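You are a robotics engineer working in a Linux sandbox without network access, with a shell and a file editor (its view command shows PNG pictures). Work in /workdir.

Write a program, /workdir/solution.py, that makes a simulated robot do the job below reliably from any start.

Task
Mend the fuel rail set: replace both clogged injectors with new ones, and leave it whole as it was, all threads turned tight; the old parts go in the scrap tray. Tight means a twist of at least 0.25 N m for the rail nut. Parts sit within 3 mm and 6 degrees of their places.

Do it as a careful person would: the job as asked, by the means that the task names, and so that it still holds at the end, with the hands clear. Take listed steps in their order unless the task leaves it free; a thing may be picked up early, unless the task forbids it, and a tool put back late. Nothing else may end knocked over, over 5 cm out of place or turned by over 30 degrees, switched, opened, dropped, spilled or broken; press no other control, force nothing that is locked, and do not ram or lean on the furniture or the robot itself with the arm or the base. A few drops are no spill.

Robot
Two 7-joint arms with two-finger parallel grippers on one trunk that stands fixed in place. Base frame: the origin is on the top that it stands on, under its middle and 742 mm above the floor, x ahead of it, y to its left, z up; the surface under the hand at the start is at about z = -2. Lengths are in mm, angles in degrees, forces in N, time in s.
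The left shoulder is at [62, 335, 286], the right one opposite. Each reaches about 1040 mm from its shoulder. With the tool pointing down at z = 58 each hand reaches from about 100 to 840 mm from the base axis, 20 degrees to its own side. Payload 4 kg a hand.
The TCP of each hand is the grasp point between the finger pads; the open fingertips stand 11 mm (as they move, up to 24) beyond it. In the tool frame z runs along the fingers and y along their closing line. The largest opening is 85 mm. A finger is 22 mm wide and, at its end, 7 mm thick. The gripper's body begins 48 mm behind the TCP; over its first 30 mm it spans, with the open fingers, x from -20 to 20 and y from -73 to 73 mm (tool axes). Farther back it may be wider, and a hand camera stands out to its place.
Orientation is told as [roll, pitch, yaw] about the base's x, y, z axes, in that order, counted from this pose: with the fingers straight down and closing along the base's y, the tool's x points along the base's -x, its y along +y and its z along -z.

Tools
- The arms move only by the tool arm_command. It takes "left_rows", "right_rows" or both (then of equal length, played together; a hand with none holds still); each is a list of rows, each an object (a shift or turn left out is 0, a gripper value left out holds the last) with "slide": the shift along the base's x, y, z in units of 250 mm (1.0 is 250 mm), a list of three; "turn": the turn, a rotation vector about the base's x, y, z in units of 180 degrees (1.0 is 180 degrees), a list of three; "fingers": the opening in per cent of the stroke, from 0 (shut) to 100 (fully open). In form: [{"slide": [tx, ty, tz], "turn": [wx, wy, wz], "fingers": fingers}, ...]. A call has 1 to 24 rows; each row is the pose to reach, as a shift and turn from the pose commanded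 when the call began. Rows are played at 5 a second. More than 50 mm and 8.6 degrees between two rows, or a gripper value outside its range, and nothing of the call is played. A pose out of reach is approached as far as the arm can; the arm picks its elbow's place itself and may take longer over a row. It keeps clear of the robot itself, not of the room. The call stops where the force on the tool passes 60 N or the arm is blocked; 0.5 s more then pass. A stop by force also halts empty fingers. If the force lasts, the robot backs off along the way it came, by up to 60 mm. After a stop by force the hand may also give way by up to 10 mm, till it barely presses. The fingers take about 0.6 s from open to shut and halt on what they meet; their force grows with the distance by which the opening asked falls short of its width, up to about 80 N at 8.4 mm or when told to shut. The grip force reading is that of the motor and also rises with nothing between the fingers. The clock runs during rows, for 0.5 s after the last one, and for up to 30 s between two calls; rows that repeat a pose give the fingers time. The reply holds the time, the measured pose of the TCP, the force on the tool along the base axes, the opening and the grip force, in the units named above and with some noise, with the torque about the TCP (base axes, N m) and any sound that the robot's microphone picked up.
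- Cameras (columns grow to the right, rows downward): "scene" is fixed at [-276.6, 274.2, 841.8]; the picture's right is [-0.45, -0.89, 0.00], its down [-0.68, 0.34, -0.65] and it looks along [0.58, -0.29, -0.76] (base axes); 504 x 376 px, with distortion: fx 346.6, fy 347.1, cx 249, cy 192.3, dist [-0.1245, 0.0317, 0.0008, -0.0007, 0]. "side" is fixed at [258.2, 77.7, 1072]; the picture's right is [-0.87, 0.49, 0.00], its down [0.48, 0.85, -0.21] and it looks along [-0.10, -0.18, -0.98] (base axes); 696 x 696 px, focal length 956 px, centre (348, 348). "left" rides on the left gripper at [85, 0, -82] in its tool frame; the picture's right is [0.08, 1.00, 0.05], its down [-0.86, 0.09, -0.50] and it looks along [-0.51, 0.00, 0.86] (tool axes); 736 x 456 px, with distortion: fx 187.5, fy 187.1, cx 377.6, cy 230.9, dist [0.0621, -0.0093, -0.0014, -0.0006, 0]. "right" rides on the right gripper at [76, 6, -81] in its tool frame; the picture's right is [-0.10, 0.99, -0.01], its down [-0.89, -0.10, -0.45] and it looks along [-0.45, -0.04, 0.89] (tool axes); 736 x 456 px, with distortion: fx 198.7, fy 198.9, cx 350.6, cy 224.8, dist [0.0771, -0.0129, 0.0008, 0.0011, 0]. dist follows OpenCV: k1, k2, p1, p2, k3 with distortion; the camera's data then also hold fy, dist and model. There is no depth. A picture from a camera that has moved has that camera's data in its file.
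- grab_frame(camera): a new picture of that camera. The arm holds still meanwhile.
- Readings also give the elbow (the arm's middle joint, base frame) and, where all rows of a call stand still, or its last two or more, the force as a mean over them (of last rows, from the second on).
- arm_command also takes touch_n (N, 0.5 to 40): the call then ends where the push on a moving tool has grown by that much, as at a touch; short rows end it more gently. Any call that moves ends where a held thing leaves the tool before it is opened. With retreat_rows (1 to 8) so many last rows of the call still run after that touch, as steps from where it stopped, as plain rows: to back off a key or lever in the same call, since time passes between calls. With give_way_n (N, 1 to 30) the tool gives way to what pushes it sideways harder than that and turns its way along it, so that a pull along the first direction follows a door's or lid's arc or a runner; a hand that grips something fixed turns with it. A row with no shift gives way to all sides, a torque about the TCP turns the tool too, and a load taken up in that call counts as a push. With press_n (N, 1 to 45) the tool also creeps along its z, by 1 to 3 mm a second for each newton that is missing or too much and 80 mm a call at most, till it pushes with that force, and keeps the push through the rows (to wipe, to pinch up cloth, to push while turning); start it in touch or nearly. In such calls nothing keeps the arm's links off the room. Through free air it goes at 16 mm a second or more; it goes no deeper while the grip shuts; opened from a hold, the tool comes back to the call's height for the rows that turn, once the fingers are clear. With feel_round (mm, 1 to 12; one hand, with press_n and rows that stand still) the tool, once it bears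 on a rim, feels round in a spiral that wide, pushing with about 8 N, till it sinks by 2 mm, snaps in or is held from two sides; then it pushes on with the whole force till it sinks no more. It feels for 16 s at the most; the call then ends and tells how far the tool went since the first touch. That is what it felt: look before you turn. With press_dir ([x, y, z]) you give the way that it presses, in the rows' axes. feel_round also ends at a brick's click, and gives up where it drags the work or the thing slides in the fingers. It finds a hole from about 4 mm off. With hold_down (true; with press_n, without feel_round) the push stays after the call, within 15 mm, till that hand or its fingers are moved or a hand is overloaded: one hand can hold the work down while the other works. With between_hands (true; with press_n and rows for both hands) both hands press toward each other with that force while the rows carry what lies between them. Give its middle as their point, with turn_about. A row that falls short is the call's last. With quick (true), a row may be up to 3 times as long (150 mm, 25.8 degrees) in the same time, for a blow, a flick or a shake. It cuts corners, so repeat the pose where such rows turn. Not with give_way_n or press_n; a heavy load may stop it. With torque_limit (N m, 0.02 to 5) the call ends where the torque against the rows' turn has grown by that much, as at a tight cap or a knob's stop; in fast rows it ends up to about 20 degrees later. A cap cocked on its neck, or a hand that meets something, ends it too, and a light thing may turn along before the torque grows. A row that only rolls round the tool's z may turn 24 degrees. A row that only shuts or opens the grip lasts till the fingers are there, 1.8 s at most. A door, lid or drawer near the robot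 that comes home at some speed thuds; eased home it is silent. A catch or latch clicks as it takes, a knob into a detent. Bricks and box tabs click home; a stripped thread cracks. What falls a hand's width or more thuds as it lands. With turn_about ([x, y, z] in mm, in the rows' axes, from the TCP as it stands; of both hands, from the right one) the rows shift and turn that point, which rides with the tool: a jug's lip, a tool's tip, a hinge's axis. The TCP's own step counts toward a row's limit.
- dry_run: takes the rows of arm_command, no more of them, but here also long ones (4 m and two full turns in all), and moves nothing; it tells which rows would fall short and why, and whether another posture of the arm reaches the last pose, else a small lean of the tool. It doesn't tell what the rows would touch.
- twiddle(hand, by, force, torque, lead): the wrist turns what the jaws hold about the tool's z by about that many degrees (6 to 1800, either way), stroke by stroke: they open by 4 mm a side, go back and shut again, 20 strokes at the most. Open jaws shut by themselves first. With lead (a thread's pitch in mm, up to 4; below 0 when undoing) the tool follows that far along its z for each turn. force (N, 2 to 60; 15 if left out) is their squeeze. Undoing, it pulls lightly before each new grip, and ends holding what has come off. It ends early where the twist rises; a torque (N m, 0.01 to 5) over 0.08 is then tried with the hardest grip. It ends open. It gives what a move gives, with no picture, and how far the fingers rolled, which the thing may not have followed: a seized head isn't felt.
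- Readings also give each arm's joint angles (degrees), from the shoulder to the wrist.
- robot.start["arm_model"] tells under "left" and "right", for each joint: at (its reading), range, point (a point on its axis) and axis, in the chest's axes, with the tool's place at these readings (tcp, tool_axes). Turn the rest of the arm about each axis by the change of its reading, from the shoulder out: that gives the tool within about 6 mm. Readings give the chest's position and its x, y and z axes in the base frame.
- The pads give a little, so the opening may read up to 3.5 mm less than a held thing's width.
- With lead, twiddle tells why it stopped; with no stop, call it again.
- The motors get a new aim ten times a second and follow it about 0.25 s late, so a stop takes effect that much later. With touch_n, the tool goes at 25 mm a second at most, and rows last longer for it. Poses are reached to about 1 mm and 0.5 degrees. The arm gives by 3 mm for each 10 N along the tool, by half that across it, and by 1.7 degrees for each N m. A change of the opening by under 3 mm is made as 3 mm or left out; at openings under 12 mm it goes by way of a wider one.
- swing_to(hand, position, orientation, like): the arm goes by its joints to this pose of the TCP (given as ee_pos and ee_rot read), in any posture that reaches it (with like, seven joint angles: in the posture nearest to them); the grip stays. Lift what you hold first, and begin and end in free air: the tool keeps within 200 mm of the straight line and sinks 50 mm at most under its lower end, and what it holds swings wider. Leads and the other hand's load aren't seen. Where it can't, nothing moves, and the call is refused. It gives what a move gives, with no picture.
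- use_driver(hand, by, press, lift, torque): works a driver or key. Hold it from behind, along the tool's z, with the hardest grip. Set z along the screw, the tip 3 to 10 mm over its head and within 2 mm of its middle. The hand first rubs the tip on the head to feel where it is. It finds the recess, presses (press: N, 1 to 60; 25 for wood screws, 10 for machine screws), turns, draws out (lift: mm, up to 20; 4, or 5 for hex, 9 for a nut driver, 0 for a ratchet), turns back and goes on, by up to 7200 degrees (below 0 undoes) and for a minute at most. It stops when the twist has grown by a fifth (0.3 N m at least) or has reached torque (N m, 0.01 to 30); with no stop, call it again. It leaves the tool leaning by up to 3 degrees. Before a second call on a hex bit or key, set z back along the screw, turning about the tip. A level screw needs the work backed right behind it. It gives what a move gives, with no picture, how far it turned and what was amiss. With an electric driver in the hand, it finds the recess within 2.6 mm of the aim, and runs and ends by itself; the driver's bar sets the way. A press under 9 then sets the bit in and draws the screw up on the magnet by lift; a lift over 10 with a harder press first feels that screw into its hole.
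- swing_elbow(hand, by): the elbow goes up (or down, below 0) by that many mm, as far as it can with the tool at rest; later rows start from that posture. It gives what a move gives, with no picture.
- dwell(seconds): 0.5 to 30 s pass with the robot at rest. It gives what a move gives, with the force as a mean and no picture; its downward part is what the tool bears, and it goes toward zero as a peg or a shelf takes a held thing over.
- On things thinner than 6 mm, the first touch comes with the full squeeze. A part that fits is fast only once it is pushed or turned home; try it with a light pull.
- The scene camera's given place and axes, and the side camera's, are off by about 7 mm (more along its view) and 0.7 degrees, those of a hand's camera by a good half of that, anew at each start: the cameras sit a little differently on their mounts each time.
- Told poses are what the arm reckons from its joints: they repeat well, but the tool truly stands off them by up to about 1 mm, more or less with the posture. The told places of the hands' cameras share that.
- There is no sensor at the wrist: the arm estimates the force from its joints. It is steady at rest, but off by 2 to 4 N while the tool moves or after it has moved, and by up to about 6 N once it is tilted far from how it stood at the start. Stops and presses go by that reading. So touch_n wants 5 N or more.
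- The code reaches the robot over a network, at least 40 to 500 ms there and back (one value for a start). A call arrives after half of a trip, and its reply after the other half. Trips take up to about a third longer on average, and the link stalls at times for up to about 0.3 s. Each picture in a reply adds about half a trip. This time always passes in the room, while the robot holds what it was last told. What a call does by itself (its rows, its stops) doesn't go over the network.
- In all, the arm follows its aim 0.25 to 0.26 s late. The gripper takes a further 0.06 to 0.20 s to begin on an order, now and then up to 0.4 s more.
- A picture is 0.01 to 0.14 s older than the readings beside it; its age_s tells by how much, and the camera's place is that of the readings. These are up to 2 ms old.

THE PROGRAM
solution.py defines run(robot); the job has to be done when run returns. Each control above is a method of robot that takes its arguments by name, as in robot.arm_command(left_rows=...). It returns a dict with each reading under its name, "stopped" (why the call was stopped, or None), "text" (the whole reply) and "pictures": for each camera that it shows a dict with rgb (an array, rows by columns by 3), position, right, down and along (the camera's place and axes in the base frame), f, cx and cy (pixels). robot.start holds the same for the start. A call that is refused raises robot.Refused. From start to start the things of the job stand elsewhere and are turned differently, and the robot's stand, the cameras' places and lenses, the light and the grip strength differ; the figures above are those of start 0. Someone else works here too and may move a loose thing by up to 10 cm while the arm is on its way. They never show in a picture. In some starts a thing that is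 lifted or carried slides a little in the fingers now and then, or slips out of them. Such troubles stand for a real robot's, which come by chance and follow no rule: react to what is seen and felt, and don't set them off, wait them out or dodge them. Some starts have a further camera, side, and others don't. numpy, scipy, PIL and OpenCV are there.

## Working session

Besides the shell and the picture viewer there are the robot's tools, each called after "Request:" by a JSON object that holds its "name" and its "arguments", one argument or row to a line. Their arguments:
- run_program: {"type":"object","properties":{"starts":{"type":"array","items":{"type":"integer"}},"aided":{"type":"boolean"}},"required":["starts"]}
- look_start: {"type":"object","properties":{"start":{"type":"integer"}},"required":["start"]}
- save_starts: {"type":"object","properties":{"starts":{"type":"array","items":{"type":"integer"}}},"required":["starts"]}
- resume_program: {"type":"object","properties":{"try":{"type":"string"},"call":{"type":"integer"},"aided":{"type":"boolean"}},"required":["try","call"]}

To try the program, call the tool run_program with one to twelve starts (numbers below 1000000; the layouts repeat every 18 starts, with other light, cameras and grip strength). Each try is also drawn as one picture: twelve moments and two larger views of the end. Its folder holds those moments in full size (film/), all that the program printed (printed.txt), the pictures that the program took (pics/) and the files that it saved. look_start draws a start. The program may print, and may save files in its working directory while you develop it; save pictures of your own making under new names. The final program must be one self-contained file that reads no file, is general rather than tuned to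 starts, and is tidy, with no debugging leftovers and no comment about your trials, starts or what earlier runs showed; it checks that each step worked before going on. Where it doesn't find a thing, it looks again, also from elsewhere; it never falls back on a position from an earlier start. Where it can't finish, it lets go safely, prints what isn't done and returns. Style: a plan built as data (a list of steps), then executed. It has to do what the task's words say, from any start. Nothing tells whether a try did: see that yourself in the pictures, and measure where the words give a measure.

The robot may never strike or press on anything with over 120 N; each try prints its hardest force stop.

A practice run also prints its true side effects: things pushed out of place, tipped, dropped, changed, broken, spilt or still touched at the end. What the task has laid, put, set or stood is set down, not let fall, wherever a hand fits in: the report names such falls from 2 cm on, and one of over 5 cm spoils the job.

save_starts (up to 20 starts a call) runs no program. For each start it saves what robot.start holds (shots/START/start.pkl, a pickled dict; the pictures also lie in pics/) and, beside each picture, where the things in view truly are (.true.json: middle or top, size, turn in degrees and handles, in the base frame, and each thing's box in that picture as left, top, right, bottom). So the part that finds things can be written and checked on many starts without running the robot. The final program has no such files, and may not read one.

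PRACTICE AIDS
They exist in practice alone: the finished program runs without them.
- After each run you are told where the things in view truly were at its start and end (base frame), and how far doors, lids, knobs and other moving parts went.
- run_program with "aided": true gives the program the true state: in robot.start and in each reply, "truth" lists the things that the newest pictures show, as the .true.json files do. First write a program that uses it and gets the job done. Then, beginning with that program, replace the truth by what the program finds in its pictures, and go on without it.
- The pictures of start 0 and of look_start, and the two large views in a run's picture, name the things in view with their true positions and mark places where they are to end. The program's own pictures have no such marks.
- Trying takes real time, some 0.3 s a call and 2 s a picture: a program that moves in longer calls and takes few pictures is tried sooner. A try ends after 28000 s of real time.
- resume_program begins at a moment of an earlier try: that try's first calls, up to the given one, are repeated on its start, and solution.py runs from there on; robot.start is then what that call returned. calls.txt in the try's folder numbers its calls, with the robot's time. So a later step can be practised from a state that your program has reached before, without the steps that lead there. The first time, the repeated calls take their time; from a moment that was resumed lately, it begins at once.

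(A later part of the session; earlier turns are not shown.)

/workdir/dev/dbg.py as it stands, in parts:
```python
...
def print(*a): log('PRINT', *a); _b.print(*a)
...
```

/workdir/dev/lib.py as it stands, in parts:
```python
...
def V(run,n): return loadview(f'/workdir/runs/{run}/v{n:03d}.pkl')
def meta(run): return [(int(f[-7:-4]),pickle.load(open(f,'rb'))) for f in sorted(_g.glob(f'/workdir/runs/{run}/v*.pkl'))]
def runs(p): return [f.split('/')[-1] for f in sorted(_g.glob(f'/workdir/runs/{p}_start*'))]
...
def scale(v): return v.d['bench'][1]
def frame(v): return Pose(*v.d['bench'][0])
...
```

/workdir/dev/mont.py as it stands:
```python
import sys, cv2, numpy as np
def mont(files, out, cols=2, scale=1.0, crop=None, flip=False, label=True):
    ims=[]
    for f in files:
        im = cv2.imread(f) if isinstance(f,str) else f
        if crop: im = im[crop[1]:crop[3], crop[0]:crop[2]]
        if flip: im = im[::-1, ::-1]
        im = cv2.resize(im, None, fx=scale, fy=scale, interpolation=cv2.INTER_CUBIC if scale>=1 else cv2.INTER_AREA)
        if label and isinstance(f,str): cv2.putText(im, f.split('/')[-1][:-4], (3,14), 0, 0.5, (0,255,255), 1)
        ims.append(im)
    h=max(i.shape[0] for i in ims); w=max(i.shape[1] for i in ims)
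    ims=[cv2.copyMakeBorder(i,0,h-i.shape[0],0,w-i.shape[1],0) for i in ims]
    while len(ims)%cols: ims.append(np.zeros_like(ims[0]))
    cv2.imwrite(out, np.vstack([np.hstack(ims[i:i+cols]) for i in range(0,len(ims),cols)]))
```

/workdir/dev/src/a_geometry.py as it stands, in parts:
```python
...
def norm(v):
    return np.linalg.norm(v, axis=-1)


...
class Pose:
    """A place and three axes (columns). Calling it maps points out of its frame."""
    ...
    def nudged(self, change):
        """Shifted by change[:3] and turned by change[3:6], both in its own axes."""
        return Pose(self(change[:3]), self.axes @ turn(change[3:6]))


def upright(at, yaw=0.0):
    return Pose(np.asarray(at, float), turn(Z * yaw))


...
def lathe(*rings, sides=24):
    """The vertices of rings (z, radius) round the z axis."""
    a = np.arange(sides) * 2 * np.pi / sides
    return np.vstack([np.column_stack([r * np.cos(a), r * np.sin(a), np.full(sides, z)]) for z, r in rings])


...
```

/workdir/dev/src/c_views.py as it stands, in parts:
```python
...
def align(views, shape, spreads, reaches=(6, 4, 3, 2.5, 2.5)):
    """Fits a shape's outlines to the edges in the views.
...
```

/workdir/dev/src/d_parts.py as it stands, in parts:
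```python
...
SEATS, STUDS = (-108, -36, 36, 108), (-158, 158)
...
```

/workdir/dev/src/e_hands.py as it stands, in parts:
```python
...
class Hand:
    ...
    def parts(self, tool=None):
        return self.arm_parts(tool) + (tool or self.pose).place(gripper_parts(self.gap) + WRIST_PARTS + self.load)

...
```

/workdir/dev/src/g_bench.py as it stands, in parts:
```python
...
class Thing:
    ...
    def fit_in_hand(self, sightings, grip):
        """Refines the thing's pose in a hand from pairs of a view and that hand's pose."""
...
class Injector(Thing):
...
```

```bash
cd /workdir/dev; cat > t6.py <<'E'
from lib import *
O=injector_outlines
for r in runs('017'):
    M=meta(r)
    for i,(n,d) in enumerate(M):
        if 'check_grip<fit_new' in d['who'] and 'look_between' in M[i-1][1]['who']:
            a,b,c=V(r,n-2),V(r,n-1),V(r,n); s=scale(c); G=Pose(*c.d['held'][c.hand][1]); I=Injector(G,s); out=[]
            for k,sl in ((3,(2,2,5,10)),(1,(2,2,5,10)),(1,(1,1,3,3))):
                I.outlines=lambda p:O(p,s)[:k]; I.slides=sl
                f=[I.fit_in_hand([(v,v.tool)],G) for v in (a,c)]
                out+=[(f[0].at-G.at)[::2].round(1),(f[1].at-f[0].at)[::2].round(1),'|']
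            # seat fit
            F=frame(c); S=min((F@upright(np.array([x,0,0])*s) for x in SEATS),key=lambda P:norm((P.at-c.tool.at)[:2]))
            x,sh=align([c],lambda x:[('light',[S.nudged((*x,0,0,0,0))(lathe((57.5,13.5))*s)],I.parts(c.tool@G)),('dark',[S.nudged((*x,0,0,0,0))(lathe((57.5,7.2))*s)],I.parts(c.tool@G))],(2,2),(3,2.5,2))
            print(r,n,*out,x,sh)
E
python3 t6.py
```

```text
017_start0 34 [1.  0.7] [ 0.7 -1.2] | [-0.3  0.1] [-0.1 -0.1] | [-0.3 -0. ] [-0.1 -0. ] | [-0.52 -0.69] [0.82 0.89]
017_start0 45 [1.4 1.1] [ 0.4 -1.1] | [1.2 0.3] [-0.2 -0.2] | [0.8 0.1] [-0.1 -0. ] | [-1.13 -0.83] [0.9  0.89]
017_start11 35 [ 0.4 -0.7] [ 0.6 -0.2] | [-1.5  0.3] [0.1 0. ] | [-1.3  0. ] [0.  0.1] | [-0.37 -0.61] [0.52 0.9 ]
017_start2 34 [ 0.9 -0.5] [0.6 0. ] | [ 1.  -0.4] [ 0.5 -0. ] | [ 0.9 -0.1] [-0.1 -0. ] | [ 0.31 -0.39] [0.63 0.73]
017_start2 45 [ 0.7 -1.2] [0.4 0.6] | [ 0.9 -0.3] [-0.4  0.2] | [ 0.9 -0.1] [-0.4  0. ] | [-0.14 -0.25] [0.52 0.73]
017_start7 45 [-0.9  0.2] [ 0.8 -2.4] | [-0.6 -0.3] [ 0.5 -0.5] | [-1.1 -0.2] [ 0.1 -0.1] | [0.24 0.4 ] [0.47 0.68]
```

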